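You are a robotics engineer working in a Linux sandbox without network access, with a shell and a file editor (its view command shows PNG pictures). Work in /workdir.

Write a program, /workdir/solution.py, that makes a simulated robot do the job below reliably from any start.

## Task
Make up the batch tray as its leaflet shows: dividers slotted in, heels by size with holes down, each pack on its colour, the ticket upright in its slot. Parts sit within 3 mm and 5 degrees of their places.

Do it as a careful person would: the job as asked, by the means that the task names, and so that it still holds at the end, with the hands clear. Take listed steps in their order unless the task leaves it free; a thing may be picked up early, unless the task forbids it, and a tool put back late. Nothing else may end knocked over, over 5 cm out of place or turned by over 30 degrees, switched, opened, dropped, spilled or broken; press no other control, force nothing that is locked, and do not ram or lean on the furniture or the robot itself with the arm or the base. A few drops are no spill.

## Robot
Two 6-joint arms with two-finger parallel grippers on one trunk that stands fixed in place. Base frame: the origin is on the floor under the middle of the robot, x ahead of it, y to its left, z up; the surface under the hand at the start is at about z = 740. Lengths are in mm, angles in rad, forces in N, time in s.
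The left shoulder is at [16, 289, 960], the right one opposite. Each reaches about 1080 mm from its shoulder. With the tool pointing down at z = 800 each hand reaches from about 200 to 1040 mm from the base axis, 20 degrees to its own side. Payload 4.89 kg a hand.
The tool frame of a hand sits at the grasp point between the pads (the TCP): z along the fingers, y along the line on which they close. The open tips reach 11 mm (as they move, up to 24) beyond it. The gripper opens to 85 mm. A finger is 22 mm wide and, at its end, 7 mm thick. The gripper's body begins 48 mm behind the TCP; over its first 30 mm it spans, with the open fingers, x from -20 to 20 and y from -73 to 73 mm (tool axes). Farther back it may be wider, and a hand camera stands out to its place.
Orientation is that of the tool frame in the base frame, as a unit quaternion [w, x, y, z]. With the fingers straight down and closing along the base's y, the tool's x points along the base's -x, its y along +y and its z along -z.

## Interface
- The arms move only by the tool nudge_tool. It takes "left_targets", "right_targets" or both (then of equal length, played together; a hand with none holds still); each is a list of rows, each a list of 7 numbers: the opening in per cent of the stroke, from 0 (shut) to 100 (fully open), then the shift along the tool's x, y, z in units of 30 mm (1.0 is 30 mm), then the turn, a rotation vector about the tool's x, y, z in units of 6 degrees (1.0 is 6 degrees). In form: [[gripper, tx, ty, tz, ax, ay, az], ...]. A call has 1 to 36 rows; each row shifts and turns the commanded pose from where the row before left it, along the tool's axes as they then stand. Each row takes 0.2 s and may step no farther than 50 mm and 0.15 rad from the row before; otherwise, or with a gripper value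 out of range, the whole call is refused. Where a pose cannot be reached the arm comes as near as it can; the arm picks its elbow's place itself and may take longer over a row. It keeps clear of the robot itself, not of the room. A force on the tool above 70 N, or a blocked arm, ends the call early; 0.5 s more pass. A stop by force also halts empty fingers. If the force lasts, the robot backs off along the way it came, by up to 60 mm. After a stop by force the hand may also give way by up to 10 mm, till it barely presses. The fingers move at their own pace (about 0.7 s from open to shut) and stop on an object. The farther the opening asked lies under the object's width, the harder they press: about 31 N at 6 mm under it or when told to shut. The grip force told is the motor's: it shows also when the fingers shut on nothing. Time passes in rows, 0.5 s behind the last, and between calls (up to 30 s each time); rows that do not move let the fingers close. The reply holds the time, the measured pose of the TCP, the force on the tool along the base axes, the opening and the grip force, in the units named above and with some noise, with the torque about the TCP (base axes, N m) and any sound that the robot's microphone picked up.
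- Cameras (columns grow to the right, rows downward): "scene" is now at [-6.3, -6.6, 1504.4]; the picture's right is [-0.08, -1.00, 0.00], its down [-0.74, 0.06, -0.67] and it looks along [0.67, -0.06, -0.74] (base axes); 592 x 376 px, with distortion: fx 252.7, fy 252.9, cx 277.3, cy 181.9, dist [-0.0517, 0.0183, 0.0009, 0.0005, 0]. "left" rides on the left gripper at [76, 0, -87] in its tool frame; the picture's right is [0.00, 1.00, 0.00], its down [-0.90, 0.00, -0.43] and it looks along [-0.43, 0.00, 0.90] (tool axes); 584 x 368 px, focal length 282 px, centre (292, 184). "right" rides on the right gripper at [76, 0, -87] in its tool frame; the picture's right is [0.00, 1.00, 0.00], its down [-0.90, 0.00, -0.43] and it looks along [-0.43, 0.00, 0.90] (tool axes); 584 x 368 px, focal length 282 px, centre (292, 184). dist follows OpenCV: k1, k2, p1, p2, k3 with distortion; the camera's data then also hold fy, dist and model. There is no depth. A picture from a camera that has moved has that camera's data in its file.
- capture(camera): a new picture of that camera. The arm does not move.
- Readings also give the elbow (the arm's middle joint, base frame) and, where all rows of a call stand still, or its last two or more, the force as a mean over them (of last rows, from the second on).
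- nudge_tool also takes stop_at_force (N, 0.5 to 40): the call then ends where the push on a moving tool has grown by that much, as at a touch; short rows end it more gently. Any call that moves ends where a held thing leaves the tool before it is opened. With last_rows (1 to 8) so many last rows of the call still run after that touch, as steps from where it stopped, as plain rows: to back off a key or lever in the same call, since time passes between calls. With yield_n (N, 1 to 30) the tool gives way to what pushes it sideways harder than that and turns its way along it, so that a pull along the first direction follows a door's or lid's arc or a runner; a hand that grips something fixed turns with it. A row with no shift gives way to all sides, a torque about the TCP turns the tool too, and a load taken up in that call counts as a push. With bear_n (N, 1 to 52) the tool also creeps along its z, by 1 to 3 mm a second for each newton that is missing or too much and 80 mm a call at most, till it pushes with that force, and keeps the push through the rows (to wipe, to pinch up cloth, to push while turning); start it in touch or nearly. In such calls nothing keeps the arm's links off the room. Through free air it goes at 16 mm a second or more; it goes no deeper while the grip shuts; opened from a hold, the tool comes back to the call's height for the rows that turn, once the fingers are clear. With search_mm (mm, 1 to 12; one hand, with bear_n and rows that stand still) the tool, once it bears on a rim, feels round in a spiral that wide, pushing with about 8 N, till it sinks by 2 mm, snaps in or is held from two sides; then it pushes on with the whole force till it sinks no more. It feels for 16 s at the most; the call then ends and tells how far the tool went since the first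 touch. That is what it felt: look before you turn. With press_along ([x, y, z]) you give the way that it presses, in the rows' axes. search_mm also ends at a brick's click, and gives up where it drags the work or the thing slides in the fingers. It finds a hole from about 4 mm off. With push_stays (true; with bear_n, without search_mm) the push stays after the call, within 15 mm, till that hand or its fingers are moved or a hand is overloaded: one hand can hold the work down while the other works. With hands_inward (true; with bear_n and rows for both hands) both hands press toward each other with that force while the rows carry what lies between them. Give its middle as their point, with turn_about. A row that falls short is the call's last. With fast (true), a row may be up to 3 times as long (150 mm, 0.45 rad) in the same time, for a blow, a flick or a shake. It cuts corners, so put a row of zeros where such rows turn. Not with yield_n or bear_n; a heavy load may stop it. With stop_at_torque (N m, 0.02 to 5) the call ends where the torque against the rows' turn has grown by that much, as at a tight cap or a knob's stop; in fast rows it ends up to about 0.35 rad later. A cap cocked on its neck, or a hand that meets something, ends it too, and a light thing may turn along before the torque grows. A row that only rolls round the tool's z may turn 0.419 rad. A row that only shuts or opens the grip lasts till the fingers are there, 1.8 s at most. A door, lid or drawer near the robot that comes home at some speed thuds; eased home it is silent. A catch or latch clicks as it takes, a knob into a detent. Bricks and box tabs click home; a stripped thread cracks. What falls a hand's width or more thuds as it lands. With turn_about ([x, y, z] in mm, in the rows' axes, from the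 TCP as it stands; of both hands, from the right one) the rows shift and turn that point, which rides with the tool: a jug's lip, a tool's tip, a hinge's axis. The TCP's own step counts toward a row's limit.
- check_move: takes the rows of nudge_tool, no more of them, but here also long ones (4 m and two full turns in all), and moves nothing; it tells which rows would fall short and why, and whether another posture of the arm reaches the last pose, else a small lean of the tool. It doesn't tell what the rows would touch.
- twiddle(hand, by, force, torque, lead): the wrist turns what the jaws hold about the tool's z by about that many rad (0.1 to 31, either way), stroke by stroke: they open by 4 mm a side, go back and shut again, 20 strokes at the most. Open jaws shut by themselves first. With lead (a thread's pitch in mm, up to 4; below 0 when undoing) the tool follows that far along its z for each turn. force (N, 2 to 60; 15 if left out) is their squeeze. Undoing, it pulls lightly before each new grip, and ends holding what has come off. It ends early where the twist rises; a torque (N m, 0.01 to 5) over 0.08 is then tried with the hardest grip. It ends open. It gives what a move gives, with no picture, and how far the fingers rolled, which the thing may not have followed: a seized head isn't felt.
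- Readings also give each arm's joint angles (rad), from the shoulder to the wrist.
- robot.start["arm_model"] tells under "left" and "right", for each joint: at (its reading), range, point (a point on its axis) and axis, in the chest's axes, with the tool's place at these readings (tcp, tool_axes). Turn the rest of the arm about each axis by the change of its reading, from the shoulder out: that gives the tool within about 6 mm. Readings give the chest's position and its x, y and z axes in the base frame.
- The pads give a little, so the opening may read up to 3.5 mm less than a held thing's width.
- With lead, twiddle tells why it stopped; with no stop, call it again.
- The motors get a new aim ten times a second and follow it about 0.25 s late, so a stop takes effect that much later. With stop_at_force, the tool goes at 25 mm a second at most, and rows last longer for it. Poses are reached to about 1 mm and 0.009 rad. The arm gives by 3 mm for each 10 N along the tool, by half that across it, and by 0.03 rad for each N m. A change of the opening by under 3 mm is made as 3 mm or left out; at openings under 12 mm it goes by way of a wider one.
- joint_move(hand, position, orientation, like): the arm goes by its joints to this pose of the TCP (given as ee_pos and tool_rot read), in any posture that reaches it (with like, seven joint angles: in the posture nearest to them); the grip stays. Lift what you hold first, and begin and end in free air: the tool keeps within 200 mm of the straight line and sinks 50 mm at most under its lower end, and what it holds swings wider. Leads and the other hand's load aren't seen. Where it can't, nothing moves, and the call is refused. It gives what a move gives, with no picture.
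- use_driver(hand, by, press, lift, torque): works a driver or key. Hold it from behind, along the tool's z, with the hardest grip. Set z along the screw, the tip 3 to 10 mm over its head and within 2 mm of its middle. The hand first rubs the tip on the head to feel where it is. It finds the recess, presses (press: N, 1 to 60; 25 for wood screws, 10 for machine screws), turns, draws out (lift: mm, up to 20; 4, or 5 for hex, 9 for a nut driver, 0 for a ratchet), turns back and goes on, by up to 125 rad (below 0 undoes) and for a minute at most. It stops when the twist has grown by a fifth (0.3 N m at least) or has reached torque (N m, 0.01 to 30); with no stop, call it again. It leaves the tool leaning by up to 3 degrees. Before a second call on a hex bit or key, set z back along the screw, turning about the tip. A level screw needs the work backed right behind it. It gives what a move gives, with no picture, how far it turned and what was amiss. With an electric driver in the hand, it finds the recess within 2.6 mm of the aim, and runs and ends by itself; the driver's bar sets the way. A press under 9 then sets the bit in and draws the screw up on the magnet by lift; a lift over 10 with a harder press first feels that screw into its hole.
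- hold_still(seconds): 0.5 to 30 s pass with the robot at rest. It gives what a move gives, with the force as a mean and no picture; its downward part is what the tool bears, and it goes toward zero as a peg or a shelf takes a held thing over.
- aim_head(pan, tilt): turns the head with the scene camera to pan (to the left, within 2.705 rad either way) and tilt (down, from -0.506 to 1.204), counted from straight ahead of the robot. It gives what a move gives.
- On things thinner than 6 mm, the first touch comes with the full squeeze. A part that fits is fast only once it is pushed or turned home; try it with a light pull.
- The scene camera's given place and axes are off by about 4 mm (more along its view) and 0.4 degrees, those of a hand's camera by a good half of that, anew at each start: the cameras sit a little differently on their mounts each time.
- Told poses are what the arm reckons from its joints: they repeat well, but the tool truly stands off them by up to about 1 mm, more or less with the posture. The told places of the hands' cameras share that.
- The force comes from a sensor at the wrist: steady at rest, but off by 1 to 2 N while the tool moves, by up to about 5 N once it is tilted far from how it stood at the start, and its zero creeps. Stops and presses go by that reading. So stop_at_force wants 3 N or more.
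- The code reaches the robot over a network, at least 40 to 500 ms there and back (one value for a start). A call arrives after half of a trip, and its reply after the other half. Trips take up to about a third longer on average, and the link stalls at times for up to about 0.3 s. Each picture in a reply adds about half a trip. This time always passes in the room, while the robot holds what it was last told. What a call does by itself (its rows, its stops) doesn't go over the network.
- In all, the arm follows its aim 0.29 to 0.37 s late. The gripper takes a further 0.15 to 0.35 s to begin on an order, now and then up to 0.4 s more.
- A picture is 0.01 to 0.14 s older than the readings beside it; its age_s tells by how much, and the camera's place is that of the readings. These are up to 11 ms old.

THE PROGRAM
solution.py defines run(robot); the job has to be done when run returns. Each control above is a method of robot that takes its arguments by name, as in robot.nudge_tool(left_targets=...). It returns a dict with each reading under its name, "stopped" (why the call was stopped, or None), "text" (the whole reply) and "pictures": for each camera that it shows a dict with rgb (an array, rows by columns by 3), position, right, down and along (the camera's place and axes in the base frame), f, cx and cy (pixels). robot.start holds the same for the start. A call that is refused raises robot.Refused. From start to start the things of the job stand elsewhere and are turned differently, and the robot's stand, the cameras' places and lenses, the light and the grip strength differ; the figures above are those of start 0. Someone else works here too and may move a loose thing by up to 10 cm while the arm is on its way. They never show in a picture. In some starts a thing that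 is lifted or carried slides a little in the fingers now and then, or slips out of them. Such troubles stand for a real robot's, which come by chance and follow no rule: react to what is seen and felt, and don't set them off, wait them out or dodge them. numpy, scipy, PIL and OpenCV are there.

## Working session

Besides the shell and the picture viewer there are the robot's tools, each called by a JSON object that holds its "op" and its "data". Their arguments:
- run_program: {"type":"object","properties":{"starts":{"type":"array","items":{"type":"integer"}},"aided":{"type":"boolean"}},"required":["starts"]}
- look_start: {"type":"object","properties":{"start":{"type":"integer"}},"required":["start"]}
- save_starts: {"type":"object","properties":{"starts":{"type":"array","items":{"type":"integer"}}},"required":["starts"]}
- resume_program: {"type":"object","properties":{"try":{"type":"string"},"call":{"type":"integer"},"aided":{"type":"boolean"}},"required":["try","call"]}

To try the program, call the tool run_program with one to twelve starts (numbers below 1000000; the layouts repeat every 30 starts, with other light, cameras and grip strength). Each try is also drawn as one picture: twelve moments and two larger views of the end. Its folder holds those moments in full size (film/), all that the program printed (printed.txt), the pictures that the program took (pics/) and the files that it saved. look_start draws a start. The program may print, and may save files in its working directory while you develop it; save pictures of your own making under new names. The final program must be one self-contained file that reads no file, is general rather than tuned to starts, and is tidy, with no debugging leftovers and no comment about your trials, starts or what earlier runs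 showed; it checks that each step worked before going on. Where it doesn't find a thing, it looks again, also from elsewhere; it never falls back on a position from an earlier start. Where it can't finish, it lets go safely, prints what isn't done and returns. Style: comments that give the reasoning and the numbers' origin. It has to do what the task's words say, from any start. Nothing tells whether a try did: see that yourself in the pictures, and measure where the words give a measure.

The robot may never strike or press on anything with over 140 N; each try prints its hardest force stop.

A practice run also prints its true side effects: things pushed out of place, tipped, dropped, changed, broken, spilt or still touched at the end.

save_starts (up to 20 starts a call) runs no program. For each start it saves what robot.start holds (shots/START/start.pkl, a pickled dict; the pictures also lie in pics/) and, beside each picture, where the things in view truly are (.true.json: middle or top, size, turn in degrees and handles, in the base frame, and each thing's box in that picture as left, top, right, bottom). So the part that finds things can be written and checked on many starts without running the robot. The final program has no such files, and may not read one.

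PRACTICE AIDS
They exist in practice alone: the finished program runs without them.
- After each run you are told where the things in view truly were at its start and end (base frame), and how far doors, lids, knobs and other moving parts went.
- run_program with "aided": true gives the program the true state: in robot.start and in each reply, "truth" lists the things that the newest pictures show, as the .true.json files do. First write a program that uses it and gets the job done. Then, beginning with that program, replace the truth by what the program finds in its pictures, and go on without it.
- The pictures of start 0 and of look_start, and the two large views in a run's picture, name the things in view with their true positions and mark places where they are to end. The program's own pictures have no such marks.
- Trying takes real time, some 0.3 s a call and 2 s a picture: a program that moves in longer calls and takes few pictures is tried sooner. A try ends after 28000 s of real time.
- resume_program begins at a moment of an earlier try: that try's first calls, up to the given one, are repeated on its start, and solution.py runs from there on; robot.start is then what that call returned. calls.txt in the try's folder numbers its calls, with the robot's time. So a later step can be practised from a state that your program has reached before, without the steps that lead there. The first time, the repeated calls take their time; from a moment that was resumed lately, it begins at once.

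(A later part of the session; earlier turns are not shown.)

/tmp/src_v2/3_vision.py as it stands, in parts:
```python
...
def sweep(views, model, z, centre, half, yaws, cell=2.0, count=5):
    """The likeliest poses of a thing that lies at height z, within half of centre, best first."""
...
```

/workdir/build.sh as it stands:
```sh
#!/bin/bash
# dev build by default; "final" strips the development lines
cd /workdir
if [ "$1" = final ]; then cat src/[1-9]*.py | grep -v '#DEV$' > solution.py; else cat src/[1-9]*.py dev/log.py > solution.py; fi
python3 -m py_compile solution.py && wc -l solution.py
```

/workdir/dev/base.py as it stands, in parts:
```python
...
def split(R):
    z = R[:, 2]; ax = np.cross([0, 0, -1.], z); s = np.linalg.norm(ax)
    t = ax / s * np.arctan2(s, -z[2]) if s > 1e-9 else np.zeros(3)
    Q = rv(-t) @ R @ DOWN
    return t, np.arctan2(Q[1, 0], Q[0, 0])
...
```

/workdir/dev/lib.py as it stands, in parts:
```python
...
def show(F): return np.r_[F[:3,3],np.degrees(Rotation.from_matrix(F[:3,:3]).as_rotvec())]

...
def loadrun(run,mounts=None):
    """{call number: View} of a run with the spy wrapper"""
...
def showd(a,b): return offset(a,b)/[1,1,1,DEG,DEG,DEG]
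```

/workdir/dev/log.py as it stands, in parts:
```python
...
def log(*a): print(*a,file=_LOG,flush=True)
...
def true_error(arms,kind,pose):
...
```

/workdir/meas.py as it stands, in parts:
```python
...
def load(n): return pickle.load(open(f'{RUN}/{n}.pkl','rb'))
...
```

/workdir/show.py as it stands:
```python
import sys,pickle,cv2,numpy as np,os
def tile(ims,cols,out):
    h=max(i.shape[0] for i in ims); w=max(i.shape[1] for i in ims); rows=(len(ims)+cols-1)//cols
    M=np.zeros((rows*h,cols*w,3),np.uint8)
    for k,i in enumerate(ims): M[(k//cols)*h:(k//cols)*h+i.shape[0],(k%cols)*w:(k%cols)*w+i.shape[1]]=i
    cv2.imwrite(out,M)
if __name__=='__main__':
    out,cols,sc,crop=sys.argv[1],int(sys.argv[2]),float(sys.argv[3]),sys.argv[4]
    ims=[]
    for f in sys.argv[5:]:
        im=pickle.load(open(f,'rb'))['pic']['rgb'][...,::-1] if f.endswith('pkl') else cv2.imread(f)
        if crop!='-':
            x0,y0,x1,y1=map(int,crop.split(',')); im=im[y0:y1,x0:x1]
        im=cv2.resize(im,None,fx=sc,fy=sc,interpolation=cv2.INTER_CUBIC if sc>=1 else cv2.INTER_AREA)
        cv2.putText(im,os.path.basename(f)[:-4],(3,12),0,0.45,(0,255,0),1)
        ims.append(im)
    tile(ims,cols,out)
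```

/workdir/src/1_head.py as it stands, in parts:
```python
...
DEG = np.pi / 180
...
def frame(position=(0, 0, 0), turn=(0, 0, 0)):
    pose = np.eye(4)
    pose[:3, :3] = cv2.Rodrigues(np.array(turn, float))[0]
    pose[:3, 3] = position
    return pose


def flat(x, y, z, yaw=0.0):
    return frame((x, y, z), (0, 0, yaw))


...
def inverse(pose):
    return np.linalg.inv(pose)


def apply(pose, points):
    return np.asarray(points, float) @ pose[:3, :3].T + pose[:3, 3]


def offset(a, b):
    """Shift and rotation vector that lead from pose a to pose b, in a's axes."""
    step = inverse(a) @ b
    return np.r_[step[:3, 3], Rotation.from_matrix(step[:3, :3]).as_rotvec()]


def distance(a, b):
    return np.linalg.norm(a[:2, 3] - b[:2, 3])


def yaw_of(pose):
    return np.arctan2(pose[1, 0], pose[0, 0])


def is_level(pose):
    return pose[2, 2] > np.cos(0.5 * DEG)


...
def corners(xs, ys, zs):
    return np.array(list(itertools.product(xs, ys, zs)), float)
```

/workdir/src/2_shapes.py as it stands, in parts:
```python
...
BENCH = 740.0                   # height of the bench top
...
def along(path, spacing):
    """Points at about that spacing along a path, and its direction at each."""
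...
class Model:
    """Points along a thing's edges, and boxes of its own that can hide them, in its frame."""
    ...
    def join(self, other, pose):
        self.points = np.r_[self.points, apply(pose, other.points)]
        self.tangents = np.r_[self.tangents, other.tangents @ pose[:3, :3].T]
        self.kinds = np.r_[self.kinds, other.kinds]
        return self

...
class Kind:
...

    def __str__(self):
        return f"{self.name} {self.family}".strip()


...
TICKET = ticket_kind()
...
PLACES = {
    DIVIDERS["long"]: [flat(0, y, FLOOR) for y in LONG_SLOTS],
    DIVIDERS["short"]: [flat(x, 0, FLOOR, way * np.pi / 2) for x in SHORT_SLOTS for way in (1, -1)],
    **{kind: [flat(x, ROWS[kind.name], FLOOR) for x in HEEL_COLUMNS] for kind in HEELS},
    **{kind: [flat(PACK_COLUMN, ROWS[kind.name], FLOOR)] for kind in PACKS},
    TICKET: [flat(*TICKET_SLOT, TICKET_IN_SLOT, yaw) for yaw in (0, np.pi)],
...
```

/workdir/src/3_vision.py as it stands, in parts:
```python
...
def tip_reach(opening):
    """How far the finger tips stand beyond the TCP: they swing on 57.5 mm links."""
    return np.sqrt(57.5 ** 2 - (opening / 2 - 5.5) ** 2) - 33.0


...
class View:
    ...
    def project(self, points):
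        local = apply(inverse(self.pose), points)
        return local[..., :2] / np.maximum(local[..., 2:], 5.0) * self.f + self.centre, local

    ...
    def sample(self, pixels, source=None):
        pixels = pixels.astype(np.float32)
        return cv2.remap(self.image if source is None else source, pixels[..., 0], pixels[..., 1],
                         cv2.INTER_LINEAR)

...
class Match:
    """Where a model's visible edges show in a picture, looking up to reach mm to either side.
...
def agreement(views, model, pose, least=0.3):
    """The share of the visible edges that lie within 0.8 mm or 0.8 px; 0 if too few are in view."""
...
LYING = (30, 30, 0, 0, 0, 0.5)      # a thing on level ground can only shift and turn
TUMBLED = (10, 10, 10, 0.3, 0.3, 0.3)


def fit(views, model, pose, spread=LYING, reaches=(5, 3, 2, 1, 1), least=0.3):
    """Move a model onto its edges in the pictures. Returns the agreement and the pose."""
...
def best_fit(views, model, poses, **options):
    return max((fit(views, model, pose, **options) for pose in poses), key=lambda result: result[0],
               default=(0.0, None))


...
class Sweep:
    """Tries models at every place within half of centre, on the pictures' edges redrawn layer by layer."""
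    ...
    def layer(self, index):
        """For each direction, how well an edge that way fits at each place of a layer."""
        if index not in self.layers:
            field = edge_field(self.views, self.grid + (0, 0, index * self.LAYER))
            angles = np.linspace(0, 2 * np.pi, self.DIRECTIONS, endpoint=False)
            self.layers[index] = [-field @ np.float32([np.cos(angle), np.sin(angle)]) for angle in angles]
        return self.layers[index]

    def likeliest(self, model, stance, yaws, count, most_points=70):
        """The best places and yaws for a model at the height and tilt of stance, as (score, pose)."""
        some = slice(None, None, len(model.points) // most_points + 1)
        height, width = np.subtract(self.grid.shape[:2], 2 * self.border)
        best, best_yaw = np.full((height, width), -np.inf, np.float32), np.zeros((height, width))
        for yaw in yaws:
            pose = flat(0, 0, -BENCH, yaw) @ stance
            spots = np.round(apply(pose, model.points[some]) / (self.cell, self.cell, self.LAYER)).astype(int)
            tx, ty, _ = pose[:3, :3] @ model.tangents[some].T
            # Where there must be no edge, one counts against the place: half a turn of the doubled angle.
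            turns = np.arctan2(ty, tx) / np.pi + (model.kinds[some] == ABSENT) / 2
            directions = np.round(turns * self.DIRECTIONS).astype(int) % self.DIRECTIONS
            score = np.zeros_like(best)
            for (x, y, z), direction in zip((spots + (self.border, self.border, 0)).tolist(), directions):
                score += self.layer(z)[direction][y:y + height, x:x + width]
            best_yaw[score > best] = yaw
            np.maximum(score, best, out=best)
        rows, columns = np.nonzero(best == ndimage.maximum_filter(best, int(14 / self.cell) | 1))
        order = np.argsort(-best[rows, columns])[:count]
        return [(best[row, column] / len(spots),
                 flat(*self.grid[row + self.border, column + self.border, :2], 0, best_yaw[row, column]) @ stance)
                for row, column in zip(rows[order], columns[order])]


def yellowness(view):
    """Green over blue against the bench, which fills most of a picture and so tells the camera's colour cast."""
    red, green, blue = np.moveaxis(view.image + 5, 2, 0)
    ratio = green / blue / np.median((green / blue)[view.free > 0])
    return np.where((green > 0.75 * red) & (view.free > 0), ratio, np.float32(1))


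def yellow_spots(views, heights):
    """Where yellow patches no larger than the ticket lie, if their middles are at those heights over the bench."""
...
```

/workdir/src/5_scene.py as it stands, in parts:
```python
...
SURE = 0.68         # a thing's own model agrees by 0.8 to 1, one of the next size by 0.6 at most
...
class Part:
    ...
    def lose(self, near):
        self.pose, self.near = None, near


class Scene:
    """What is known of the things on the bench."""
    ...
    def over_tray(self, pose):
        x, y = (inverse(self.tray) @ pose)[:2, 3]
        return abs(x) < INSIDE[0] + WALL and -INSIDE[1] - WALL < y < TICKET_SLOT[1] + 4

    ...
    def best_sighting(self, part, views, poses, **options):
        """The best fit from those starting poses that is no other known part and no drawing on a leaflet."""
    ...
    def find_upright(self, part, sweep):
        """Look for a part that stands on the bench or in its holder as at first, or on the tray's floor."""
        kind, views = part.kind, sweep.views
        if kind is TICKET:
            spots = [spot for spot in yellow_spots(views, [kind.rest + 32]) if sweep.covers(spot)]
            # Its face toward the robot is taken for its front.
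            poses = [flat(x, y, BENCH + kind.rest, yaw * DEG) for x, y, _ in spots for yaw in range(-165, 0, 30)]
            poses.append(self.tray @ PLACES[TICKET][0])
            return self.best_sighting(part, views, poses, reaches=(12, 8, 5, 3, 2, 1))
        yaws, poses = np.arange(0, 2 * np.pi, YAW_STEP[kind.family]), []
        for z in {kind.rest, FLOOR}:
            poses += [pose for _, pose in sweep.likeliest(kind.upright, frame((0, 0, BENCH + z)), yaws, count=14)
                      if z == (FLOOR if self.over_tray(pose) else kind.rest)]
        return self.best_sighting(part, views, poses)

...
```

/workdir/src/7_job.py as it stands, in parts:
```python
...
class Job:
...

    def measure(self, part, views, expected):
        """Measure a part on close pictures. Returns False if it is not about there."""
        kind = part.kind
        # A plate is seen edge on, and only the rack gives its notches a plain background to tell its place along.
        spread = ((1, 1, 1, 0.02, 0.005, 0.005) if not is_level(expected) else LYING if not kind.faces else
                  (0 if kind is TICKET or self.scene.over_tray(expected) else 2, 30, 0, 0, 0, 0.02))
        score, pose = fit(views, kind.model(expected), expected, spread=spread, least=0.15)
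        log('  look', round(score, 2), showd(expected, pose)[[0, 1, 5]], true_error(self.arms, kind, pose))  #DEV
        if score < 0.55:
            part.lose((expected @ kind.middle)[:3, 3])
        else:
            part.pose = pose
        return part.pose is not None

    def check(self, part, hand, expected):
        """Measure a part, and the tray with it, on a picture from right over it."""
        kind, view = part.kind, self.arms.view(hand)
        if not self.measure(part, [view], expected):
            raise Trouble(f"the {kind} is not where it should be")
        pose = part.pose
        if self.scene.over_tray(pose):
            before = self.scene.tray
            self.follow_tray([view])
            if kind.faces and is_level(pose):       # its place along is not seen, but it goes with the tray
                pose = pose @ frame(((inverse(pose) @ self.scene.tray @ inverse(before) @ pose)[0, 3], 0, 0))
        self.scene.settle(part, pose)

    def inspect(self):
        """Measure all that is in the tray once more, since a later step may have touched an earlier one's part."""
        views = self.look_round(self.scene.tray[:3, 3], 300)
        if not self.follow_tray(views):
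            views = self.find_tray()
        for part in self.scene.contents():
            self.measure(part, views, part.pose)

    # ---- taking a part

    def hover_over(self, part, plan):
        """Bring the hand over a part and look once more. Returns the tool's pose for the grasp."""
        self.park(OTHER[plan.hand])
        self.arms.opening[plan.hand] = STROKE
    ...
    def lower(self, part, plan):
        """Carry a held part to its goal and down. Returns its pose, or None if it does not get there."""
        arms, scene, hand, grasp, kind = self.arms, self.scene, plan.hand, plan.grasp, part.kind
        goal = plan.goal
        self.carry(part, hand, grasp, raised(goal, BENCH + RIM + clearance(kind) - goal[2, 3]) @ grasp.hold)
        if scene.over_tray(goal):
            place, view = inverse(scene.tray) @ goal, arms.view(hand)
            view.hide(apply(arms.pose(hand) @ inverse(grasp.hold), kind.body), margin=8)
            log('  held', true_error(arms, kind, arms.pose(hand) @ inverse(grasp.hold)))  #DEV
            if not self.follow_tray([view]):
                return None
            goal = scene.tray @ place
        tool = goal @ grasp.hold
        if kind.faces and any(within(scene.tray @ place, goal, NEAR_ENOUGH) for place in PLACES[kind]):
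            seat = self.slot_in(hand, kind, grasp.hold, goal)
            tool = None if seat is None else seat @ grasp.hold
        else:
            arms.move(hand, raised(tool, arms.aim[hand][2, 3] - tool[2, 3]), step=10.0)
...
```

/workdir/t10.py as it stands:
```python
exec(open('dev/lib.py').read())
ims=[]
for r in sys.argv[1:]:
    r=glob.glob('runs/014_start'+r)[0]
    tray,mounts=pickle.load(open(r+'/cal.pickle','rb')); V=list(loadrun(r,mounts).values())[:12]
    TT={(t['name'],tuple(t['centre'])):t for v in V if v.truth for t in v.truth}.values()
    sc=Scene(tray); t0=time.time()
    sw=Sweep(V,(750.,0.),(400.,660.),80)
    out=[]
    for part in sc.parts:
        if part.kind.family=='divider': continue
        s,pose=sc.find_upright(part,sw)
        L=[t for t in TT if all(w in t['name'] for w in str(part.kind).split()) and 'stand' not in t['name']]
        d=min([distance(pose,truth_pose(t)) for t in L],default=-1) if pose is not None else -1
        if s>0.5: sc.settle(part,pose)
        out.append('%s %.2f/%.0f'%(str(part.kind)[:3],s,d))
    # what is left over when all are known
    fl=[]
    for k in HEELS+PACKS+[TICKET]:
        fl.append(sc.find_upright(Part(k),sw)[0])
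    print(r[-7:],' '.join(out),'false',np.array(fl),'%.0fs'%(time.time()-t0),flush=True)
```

View /workdir/v/a.png

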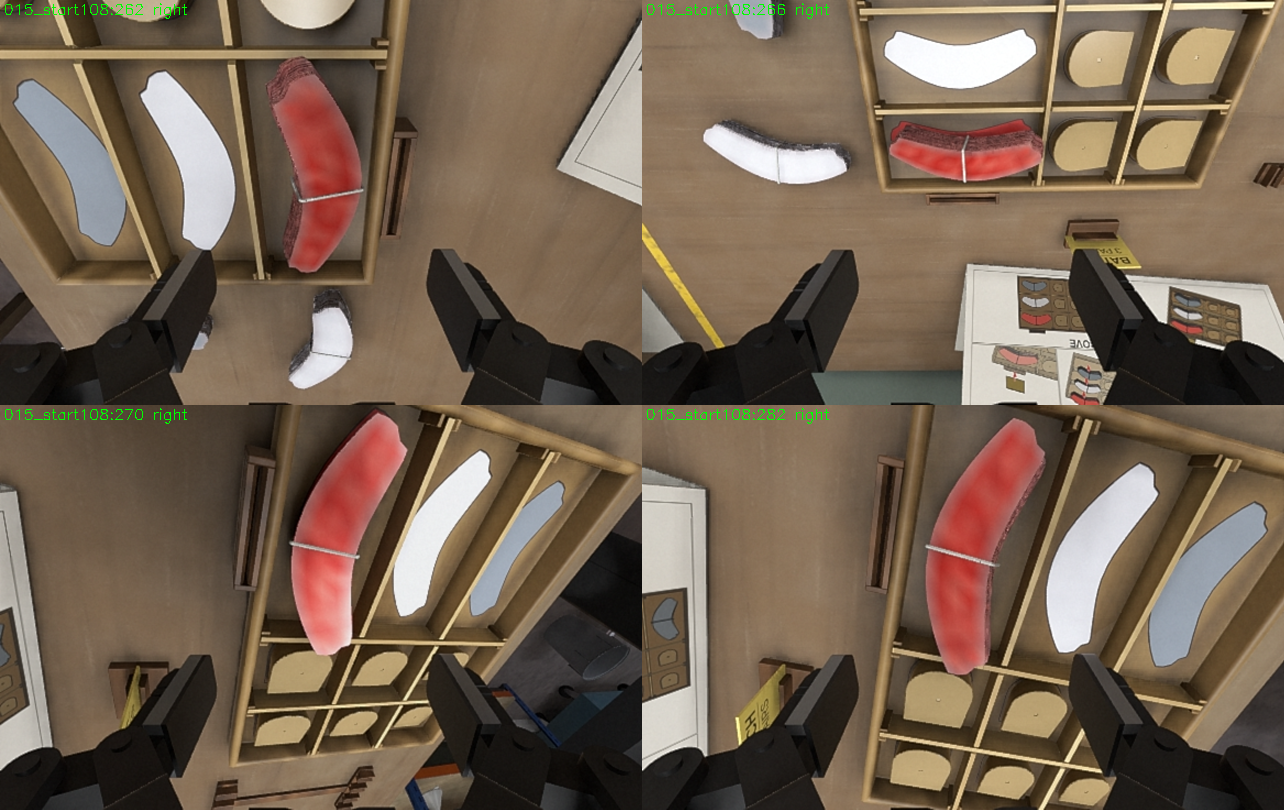

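```bash
cd /workdir; sed -n '/^ticket/,$p' runs/015_start111/log.txt | head -16 | cut -c1-150; cat dev/lib.py; cat > t13.py <<'E'
exec(open('dev/lib.py').read())
r=glob.glob('runs/'+sys.argv[1])[0]; calls=[int(a) for a in sys.argv[2].split(',')]
x,y,z,yaw=map(float,sys.argv[3].split(','))
tray,mounts=pickle.load(open(r+'/cal.pickle','rb')); V=loadrun(r,mounts); views=[V[c] for c in calls]
s,pose=fit(views,TICKET.upright,flat(x,y,z,yaw*DEG),reaches=(5,3,2,1,1)); print(s,show(pose))
ims=[]
for v in views:
    m=Match(v,TICKET.upright,pose,2.5); px=v.project(apply(pose,TICKET.upright.points))[0][m.seen]
    c=v.project(apply(pose,[(0,0,25)]))[0][0]; k=4; o=np.clip(c-50,0,(484,268)).astype(int)
    im=cv2.resize(np.ascontiguousarray(v.rgb[o[1]:o[1]+100,o[0]:o[0]+100,::-1]),None,fx=k,fy=k,interpolation=cv2.INTER_CUBIC)
    hit=m.clear*(np.abs(m.off)<0.8*np.maximum(1,m.scale))
    for p,h in zip(px,hit): cv2.circle(im,tuple(((p-o+.5)*k).astype(int).tolist()),1,(0,int(255*h),int(255*(1-h))),-1)
    print(m.seen.mean().round(2),hit.mean().round(2),np.median(np.abs(m.off)).round(2)); ims.append(im)
cv2.imwrite('v/a.png',np.hstack(ims))
E
n=$(sed -n '/^TROUBLE the part/,$p' runs/015_start111/log.txt | grep picture | head -3 | sed 's/.*#//; s/ .*//' | paste -sd,); python3 t13.py 015_start111 $n 947,156,748,-86
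```

```text
ticket t=598.7 at [950.72 155.28 748.     0.     0.   -86.41] off [-122.32   49.62   -4.      0.      0.      3.28]
  plan Plan left price 19.3 grasp 12.7 to [ 82. 132.  12.  -0.]
  #291 picture left
  look 0.85 [ 0.   -0.67  0.11] 
  grip 1.6 of 2.0 opening 39 [-0.2, 0.1, -1.1]
  carry lifts [0 0 0 0 0]
  #296 t=618.4 stopped: stopped in row 1 (left hand): the held thing left the tool; the commanded pose is now the measured one []
TROUBLE the part has left the fingers
  #298 picture left
  #300 picture left
  #302 picture left
  upright ticket 0.56 [944.07 155.16 748.     0.     0.   -82.88]
  tumbled 0.58 [952.   154.21 754.66   9.89 -10.39 -86.03]
  #305 picture left
  #306 picture right
  #308 picture left
import glob,pickle,sys,os,time,json
for _f in sorted(glob.glob('/workdir/src/[0-9]*.py')): exec(compile(open(_f).read(),_f,'exec'))
sys.path.insert(0,'/workdir')
from show import tile
np.set_printoptions(suppress=True,precision=2,linewidth=200)
def toolpose(read,h):
    q=read[h+'_tool_rot']; return frame(read[h+'_ee_pos'],Rotation.from_quat([q[1],q[2],q[3],q[0]]).as_rotvec())
def loadview(f,mounts):
    d=pickle.load(open(f,'rb')); h=d['hand']; v=View(h,d['pic'],mounts[h]); v.hand=h; v.read=d['read']; v.rgb=d['pic']['rgb']; v.name=os.path.basename(f)
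    for k in HANDS:
        T=toolpose(d['read'],k)
        for b in finger_bodies(d['read'][k+'_gripper_width'])+(HAND_BODIES if k!=h else []): v.hide(apply(T,b))
    return v
def overlay(v,items,sc=2,mask=True):
    im=cv2.resize(np.ascontiguousarray(v.rgb[...,::-1]),None,fx=sc,fy=sc,interpolation=cv2.INTER_CUBIC)
    if mask:
        cs,_=cv2.findContours(cv2.resize(v.free,None,fx=sc,fy=sc,interpolation=0),cv2.RETR_LIST,cv2.CHAIN_APPROX_SIMPLE); cv2.drawContours(im,cs,-1,(255,128,0),1)
    for model,pose in items:
        m=Match(v,model,pose,2.5)
        found,clear,scale,keep=m.off,m.clear,m.scale,m.seen
        uv=v.project(apply(pose,model.points[keep]))[0]
        for p,f,c,s in zip(uv,found,clear,scale):
            ok=c>.3 and abs(f)<max(.8,.8*s)
            cv2.circle(im,tuple(int(x) for x in np.round(((p+.5)*sc-.5)*8)),7,(0,200,0) if ok else (255,0,255),-1,cv2.LINE_AA,3)
    cv2.putText(im,v.name,(3,12),0,.45,(0,255,0),1)
    return im
def show(F): return np.r_[F[:3,3],np.degrees(Rotation.from_matrix(F[:3,:3]).as_rotvec())]

def truth_pose(t):
    F=flat(*t['centre'][:2],BENCH,t['yaw']*DEG)
    return F@frame((0,-7,0)) if 'tray' in t['name'] else F

def loadrun(run,mounts=None):
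    """{call number: View} of a run with the spy wrapper"""
    ps=sorted(glob.glob(run+'/p[0-9]*.pkl'),key=lambda f:int(os.path.basename(f)[1:-4]))
    out={}
    js=[(f,json.load(open(f))) for f in sorted(glob.glob(run+'/pics/*.json'),key=lambda f:int(os.path.basename(f).split('_')[0])) if 'true' not in f and not os.path.basename(f).startswith('000_')]
    k=0
    for f in ps:
        d=pickle.load(open(f,'rb')); h=d['hand']
        while not (js[k][0].endswith(h+'.json') and np.allclose(js[k][1].get('position',js[k][1].get('pos')),d['pic']['position'],atol=0.2)): k+=1
        d['pic']['rgb']=cv2.imread(js[k][0][:-5]+'.png')[...,::-1]; png=js[k][0][:-5]+'.png'; k+=1
        v=View(h,d['pic'],np.zeros(6) if mounts is None else mounts[h]); v.read=d['read']; v.rgb=d['pic']['rgb']; v.name=os.path.basename(f); v.truth=d['truth']; v.png=png
        v.tool={k_:toolpose(d['read'],k_) for k_ in HANDS}
        for k_ in HANDS:
            for b in finger_bodies(d['read'][k_+'_gripper_width'])+(HAND_BODIES if k_!=h else []): v.hide(apply(v.tool[k_],b))
        out[int(os.path.basename(f)[1:-4])]=v
    return out
def showd(a,b): return offset(a,b)/[1,1,1,DEG,DEG,DEG]
0.7228710415462652 [945.07 155.65 748.     0.     0.   -86.27]
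0.51 0.68 0.39
0.55 0.78 0.2
0.51 0.7 0.12
```

View /workdir/v/a.png

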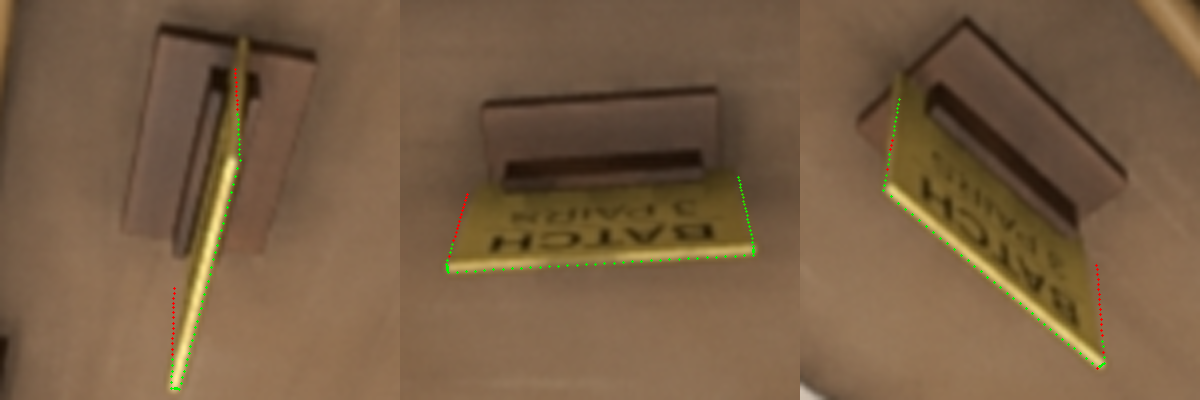

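```bash
cd /workdir; python3 - <<'E'
def sub(f,old,new):
    s=open(f).read(); assert s.count(old)==1,(f,old,s.count(old)); open(f,'w').write(s.replace(old,new))
J='src/7_job.py'
sub('src/3_vision.py','''TUMBLED = (10, 10, 10, 0.3, 0.3, 0.3)
''','''STANDING = (30, 30, 0, 0.05, 0, 0.5)        # the ticket may also lean by some 4 degrees in its stand
TUMBLED = (10, 10, 10, 0.3, 0.3, 0.3)
PINCHED = (4, 0.7, 4, 0.01, 0.15, 0.03)     # in the tool's axes: between the pads a thing can slide and swing
''')
sub('src/2_shapes.py','''    def __str__(self):
''','''    def straightened(self, pose):
        """Upright, with its top where it was."""
        return flat(*apply(pose, (0, 0, self.height))[:2], pose[2, 3], yaw_of(pose))

    def __str__(self):
''')
sub('src/5_scene.py','''            return self.best_sighting(part, views, poses, reaches=(12, 8, 5, 3, 2, 1))
''','''            score, pose = self.best_sighting(part, views, poses, spread=STANDING, reaches=(12, 8, 5, 3, 2, 1))
            return score, kind.straightened(pose) if score else None
''')
s=open(J).read()
old=s[s.index("    def measure("):s.index("    def check(")]
sub(J,old,'''    def measure(self, part, views, expected):
        """Measure a part on close pictures. Returns False if it is not about there."""
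        kind, starts = part.kind, [expected]
        if not is_level(expected):
            spread = (1, 1, 1, 0.02, 0.005, 0.005)
        elif not kind.faces:
            # A pack fits almost as well when slid along its own arc, so the fit starts from several places.
            spread = LYING
            starts = [expected @ flat(x, 0, 0, yaw * DEG) for x in (0, -5, 5) for yaw in (0, -4, 4)]
        elif kind is TICKET and len(views) > 1:
            spread = STANDING
        else:
            # A plate is seen edge on, and only the rack gives its notches a plain background to tell its place along.
            spread = (0 if kind is TICKET or self.scene.over_tray(expected) else 2, 30, 0, 0, 0, 0.02)
        score, pose = best_fit(views, kind.model(expected), starts, spread=spread, least=0.15)
        log('  look', round(score, 2), showd(expected, pose)[[0, 1, 5]], true_error(self.arms, kind, pose))  #DEV
        if score < 0.55:
            part.lose((expected @ kind.middle)[:3, 3])
        else:
            part.pose = kind.straightened(pose) if spread is STANDING else pose
        return part.pose is not None

    def measure_held(self, kind, view, tool, grasp):
        """The grasp as it now is, for a heel or pack that may have slid or swung between the pads.

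        A swing needs no correction, since the part swings back on the floor: only the spot that the
        pads hold has to come to the right place.
        """
        model = Model().join(kind.upright, inverse(grasp.hold))
        pads = frame((0, 0, tip_reach(grasp.width) - 3))
        starts = [tool @ pads @ frame((x, 0, z), (0, swing * DEG, 0)) @ inverse(pads)
                  for x, z, swing in itertools.product((0, -5, 5), (0, -5, 5), (0, -8, 8))]
        score, moved = best_fit([view], model, starts, spread=PINCHED, least=0.2)
        slip = offset(moved @ pads, tool @ pads)
        log('  in hand', round(score, 2), round(agreement([view], model, tool, 0.2), 2), slip / [1, 1, 1, DEG, DEG, DEG]); _pickle.dump((str(kind), tool, grasp.hold, grasp.width), open(f'h{self.arms.robot.n:03d}.pkl', 'wb'))  #DEV
        if score < SURE:
            return grasp
        return grasp._replace(hold=grasp.hold @ pads @ frame(slip[:3], (0, 0, slip[5])) @ inverse(pads))

''')
sub(J,'''        if scene.over_tray(goal):
            place, view = inverse(scene.tray) @ goal, arms.view(hand)
''','''        if scene.over_tray(goal):
            place, view = inverse(scene.tray) @ goal, arms.view(hand)
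            if not kind.faces:
                grasp = self.measure_held(kind, view, arms.pose(hand), grasp)
''')
E
./build.sh; sed -i "s#runs/014_start#runs/01[45]_start#" t10.py; cat > t14.py <<'E'
exec(open('dev/lib.py').read())
# ticket scores: survey and last three views
for r in sorted(glob.glob('runs/01[45]_start*')):
    tray,mounts=pickle.load(open(r+'/cal.pickle','rb')); A=loadrun(r,mounts); V=list(A.values())
    sc=Scene(tray); part=sc.parts[-1]; out=[]
    for views in (V[:12],V[-3:]):
        sw=Sweep(views,(750.,0.),(400.,660.),80)
        s,p=sc.find_upright(part,sw); out.append('%.2f %s'%(s,show(p)[[0,1,2,5]].round(0) if s else None))
    print(r[-8:],*out,'spots',len(yellow_spots(V[:12],[40])),flush=True)
E
python3 t14.py
```

```text
1892 solution.py
_start36 0.79 [ 976.   52.  748. -110.] 0.88 [911. -76. 752. -86.] spots 27
_start37 0.46 [ 466. -470.  748. -179.] 0.93 [772. 111. 748. -77.] spots 27
_start38 0.78 [928.  36. 748. -95.] 0.93 [873. -14. 752. -86.] spots 11
_start49 0.73 [ 992.  174.  748. -100.] 0.92 [ 886.  -57.  752. -100.] spots 36
_start51 0.81 [952. 157. 748. -86.] 0.33 [ 711.  524.  750. -178.] spots 28
_start54 0.57 [987. 204. 748. -82.] 0.51 [622. 111. 748. -77.] spots 34
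start100 0.71 [ 881.   37.  748. -105.] 0.88 [ 832. -140.  752.  -89.] spots 24
start101 0.78 [826. 111. 748. -73.] 0.89 [771. -13. 752. -90.] spots 28
start102 0.84 [866. 166. 748. -86.] 0.90 [822. -67. 752. -89.] spots 30
start103 0.65 [823.  11. 748. -85.] 0.78 [ 750. -130.  752.  -94.] spots 18
start104 0.78 [855.  52. 748. -68.] 0.84 [769. -33. 752. -89.] spots 28
start105 0.81 [929.   5. 748. -88.] 0.86 [ 860. -120.  752.  -78.] spots 31
start106 0.79 [886.  55. 748. -81.] 0.85 [830. -84. 752. -87.] spots 29
start107 0.74 [878. 140. 748. -89.] 0.70 [749. 206. 752.   3.] spots 21
start108 0.80 [886.  74. 748. -89.] 0.95 [887.  74. 748. -89.] spots 27
start109 0.73 [ 992.  174.  748. -100.] 0.78 [ 886.  -56.  752. -100.] spots 34
start110 0.71 [795. 151. 748. -60.] 0.89 [709. -67. 752. -89.] spots 30
start111 0.73 [951. 155. 748. -85.] 0.63 [944. 157. 748. -91.] spots 30
```

```bash
cd /workdir; cat > t13.py <<'E'
exec(open('dev/lib.py').read())
rows=[]
for arg in sys.argv[1:]:
    r,x,y,z,yaw=arg.split(','); r=glob.glob('runs/'+r)[0]; x,y,z,yaw=map(float,(x,y,z,yaw))
    tray,mounts=pickle.load(open(r+'/cal.pickle','rb')); views=list(loadrun(r,mounts).values())[:12]
    s,pose=fit(views,TICKET.upright,flat(x,y,z,yaw*DEG),spread=STANDING,reaches=(5,3,2,1,1)); print(s,show(pose))
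    print([np.round(p[:2]) for p in yellow_spots(views,[40]) if np.hypot(p[0]-x,p[1]-y)<40])
    ims=[]
    for v in views:
        m=Match(v,TICKET.upright,pose,2.5); px=v.project(apply(pose,TICKET.upright.points))[0][m.seen]
        if m.seen.sum()<5: continue
        c=v.project(apply(pose,[(0,0,25)]))[0][0]; k=2.5; o=np.clip(c-36,0,(512,296)).astype(int)
        im=cv2.resize(np.ascontiguousarray(v.rgb[o[1]:o[1]+72,o[0]:o[0]+72,::-1]),None,fx=k,fy=k,interpolation=cv2.INTER_CUBIC)
        hit=m.clear*(np.abs(m.off)<0.8*np.maximum(1,m.scale))
        for p,h in zip(px,hit): im[tuple(np.clip((p-o+.5)*k,0,179).astype(int)[::-1])]=(0,int(255*h),int(255*(1-h)))
        yl=v.sample(v.project(apply(pose,corners((-20,0,20),(0,),(20,30,48))))[0][None],yellowness(v))
        cv2.putText(im,'%.2f y%.2f'%(hit.mean(),np.median(yl)),(2,12),0,.45,(255,255,255),1); ims.append(im)
    rows.append(np.hstack((ims+[ims[0]*0]*8)[:8]))
cv2.imwrite('v/a.png',np.vstack(rows))
E
python3 t13.py 014_start37,767,116,748,-77 014_start54,989,202,748,-90 015_start103,824,11,748,-87
```

```text
0.8006729240320167 [767.44 116.   748.    -0.11   0.09 -77.1 ]
[array([772.,  99.]), array([767., 138.]), array([767.,  93.]), array([776.,  89.])]
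0.7970011923827377 [989.05 203.27 748.    -0.55   0.55 -89.92]
[array([988., 206.]), array([986., 191.]), array([988., 181.])]
0.7329206435349735 [822.55  11.54 748.01  -0.99   0.93 -86.6 ]
[array([822.,  17.]), array([825.,  10.]), array([825.,  12.])]
```

View /workdir/v/a.png

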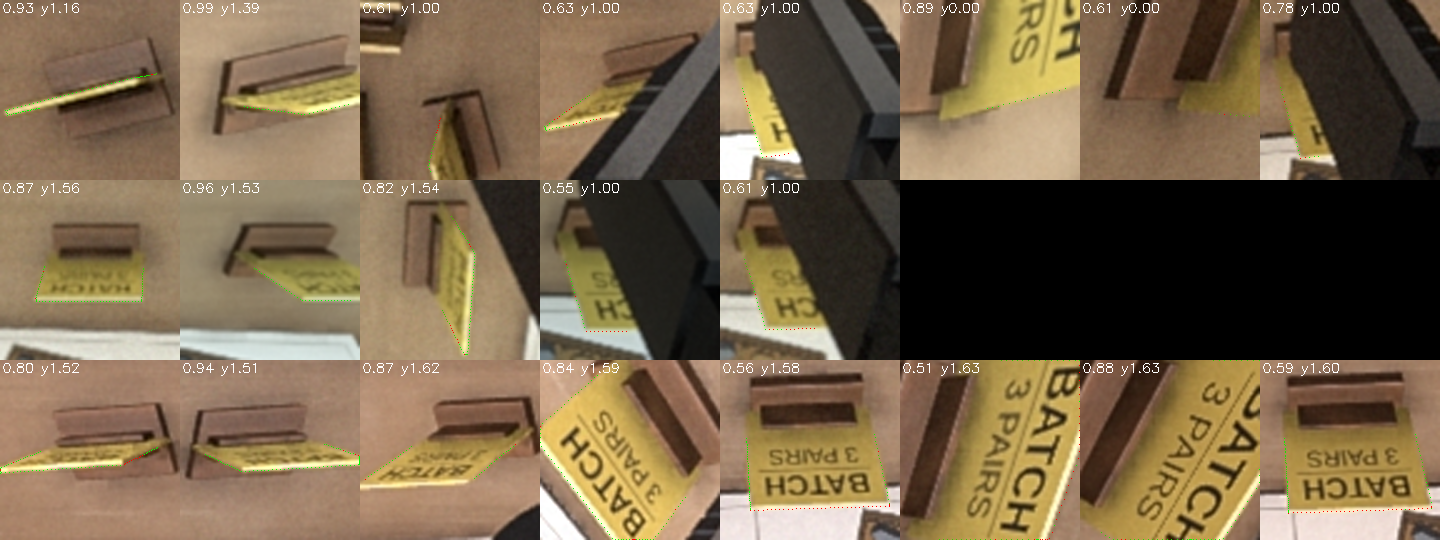

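```bash
cd /workdir; python3 - <<'E'
def sub(f,old,new):
    s=open(f).read(); assert s.count(old)==1,(f,old,s.count(old)); open(f,'w').write(s.replace(old,new))
sub('src/3_vision.py','''        some = slice(None, None, len(model.points) // most_points + 1)
''','''        # An edge that stands upright has no direction on a layer.
        some = np.flatnonzero(np.abs(model.tangents @ stance[2, :3]) < 0.9)
        some = some[::len(some) // most_points + 1]
''')
sub('src/5_scene.py','''            # Its face toward the robot is taken for its front.
            poses = [flat(x, y, BENCH + kind.rest, yaw * DEG) for x, y, _ in spots for yaw in range(-165, 0, 30)]
            poses.append(self.tray @ PLACES[TICKET][0])
''','''            # It is the same on both faces, so half a turn covers all ways for it to stand.
            edges = sweep.likeliest(kind.upright, frame((0, 0, BENCH + kind.rest)), np.arange(-180, 0, 6) * DEG, count=60)
            poses = [pose for _, pose in edges if any(distance(pose, frame(spot)) < 45 for spot in spots)]
            poses += [flat(x, y, BENCH + kind.rest, yaw * DEG) for x, y, _ in spots for yaw in range(-165, 0, 30)]
            poses.append(self.tray @ PLACES[TICKET][0])
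''')
E
./build.sh; time python3 t14.py
```

```text
1896 solution.py
_start36 0.79 [ 976.   52.  748. -110.] 0.88 [911. -76. 752. -86.] spots 27
_start37 0.84 [768. 116. 748. -78.] 0.93 [772. 111. 748. -77.] spots 27
_start38 0.78 [928.  36. 748. -95.] 0.93 [873. -14. 752. -86.] spots 11
_start49 0.73 [ 992.  174.  748. -100.] 0.92 [ 886.  -57.  752. -100.] spots 36
_start51 0.81 [952. 157. 748. -86.] 0.33 [ 711.  524.  750. -178.] spots 28
_start54 0.87 [989. 203. 748. -91.] 0.74 [621. 112. 748. -81.] spots 34
start100 0.71 [ 881.   37.  748. -105.] 0.88 [ 832. -140.  752.  -89.] spots 24
start101 0.79 [826. 111. 748. -73.] 0.89 [771. -13. 752. -90.] spots 28
start102 0.89 [866. 166. 748. -87.] 0.90 [822. -67. 752. -89.] spots 30
start103 0.75 [824.  12. 748. -87.] 0.78 [ 750. -130.  752.  -94.] spots 18
start104 0.79 [855.  52. 748. -68.] 0.84 [769. -33. 752. -89.] spots 28
start105 0.81 [929.   5. 748. -88.] 0.86 [ 860. -120.  752.  -78.] spots 31
start106 0.79 [886.  55. 748. -81.] 0.85 [830. -84. 752. -87.] spots 29
start107 0.74 [878. 140. 748. -89.] 0.70 [749. 206. 752.   3.] spots 21
start108 0.80 [886.  74. 748. -89.] 0.95 [886.  74. 748. -89.] spots 27
start109 0.74 [992. 174. 748. -99.] 0.78 [ 886.  -56.  752. -100.] spots 34
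start110 0.72 [794. 151. 748. -60.] 0.89 [709. -67. 752. -89.] spots 30
start111 0.76 [951. 155. 748. -86.] 0.76 [943. 155. 748. -86.] spots 30
real	2m45.783s
user	2m42.658s
sys	0m2.018s
```

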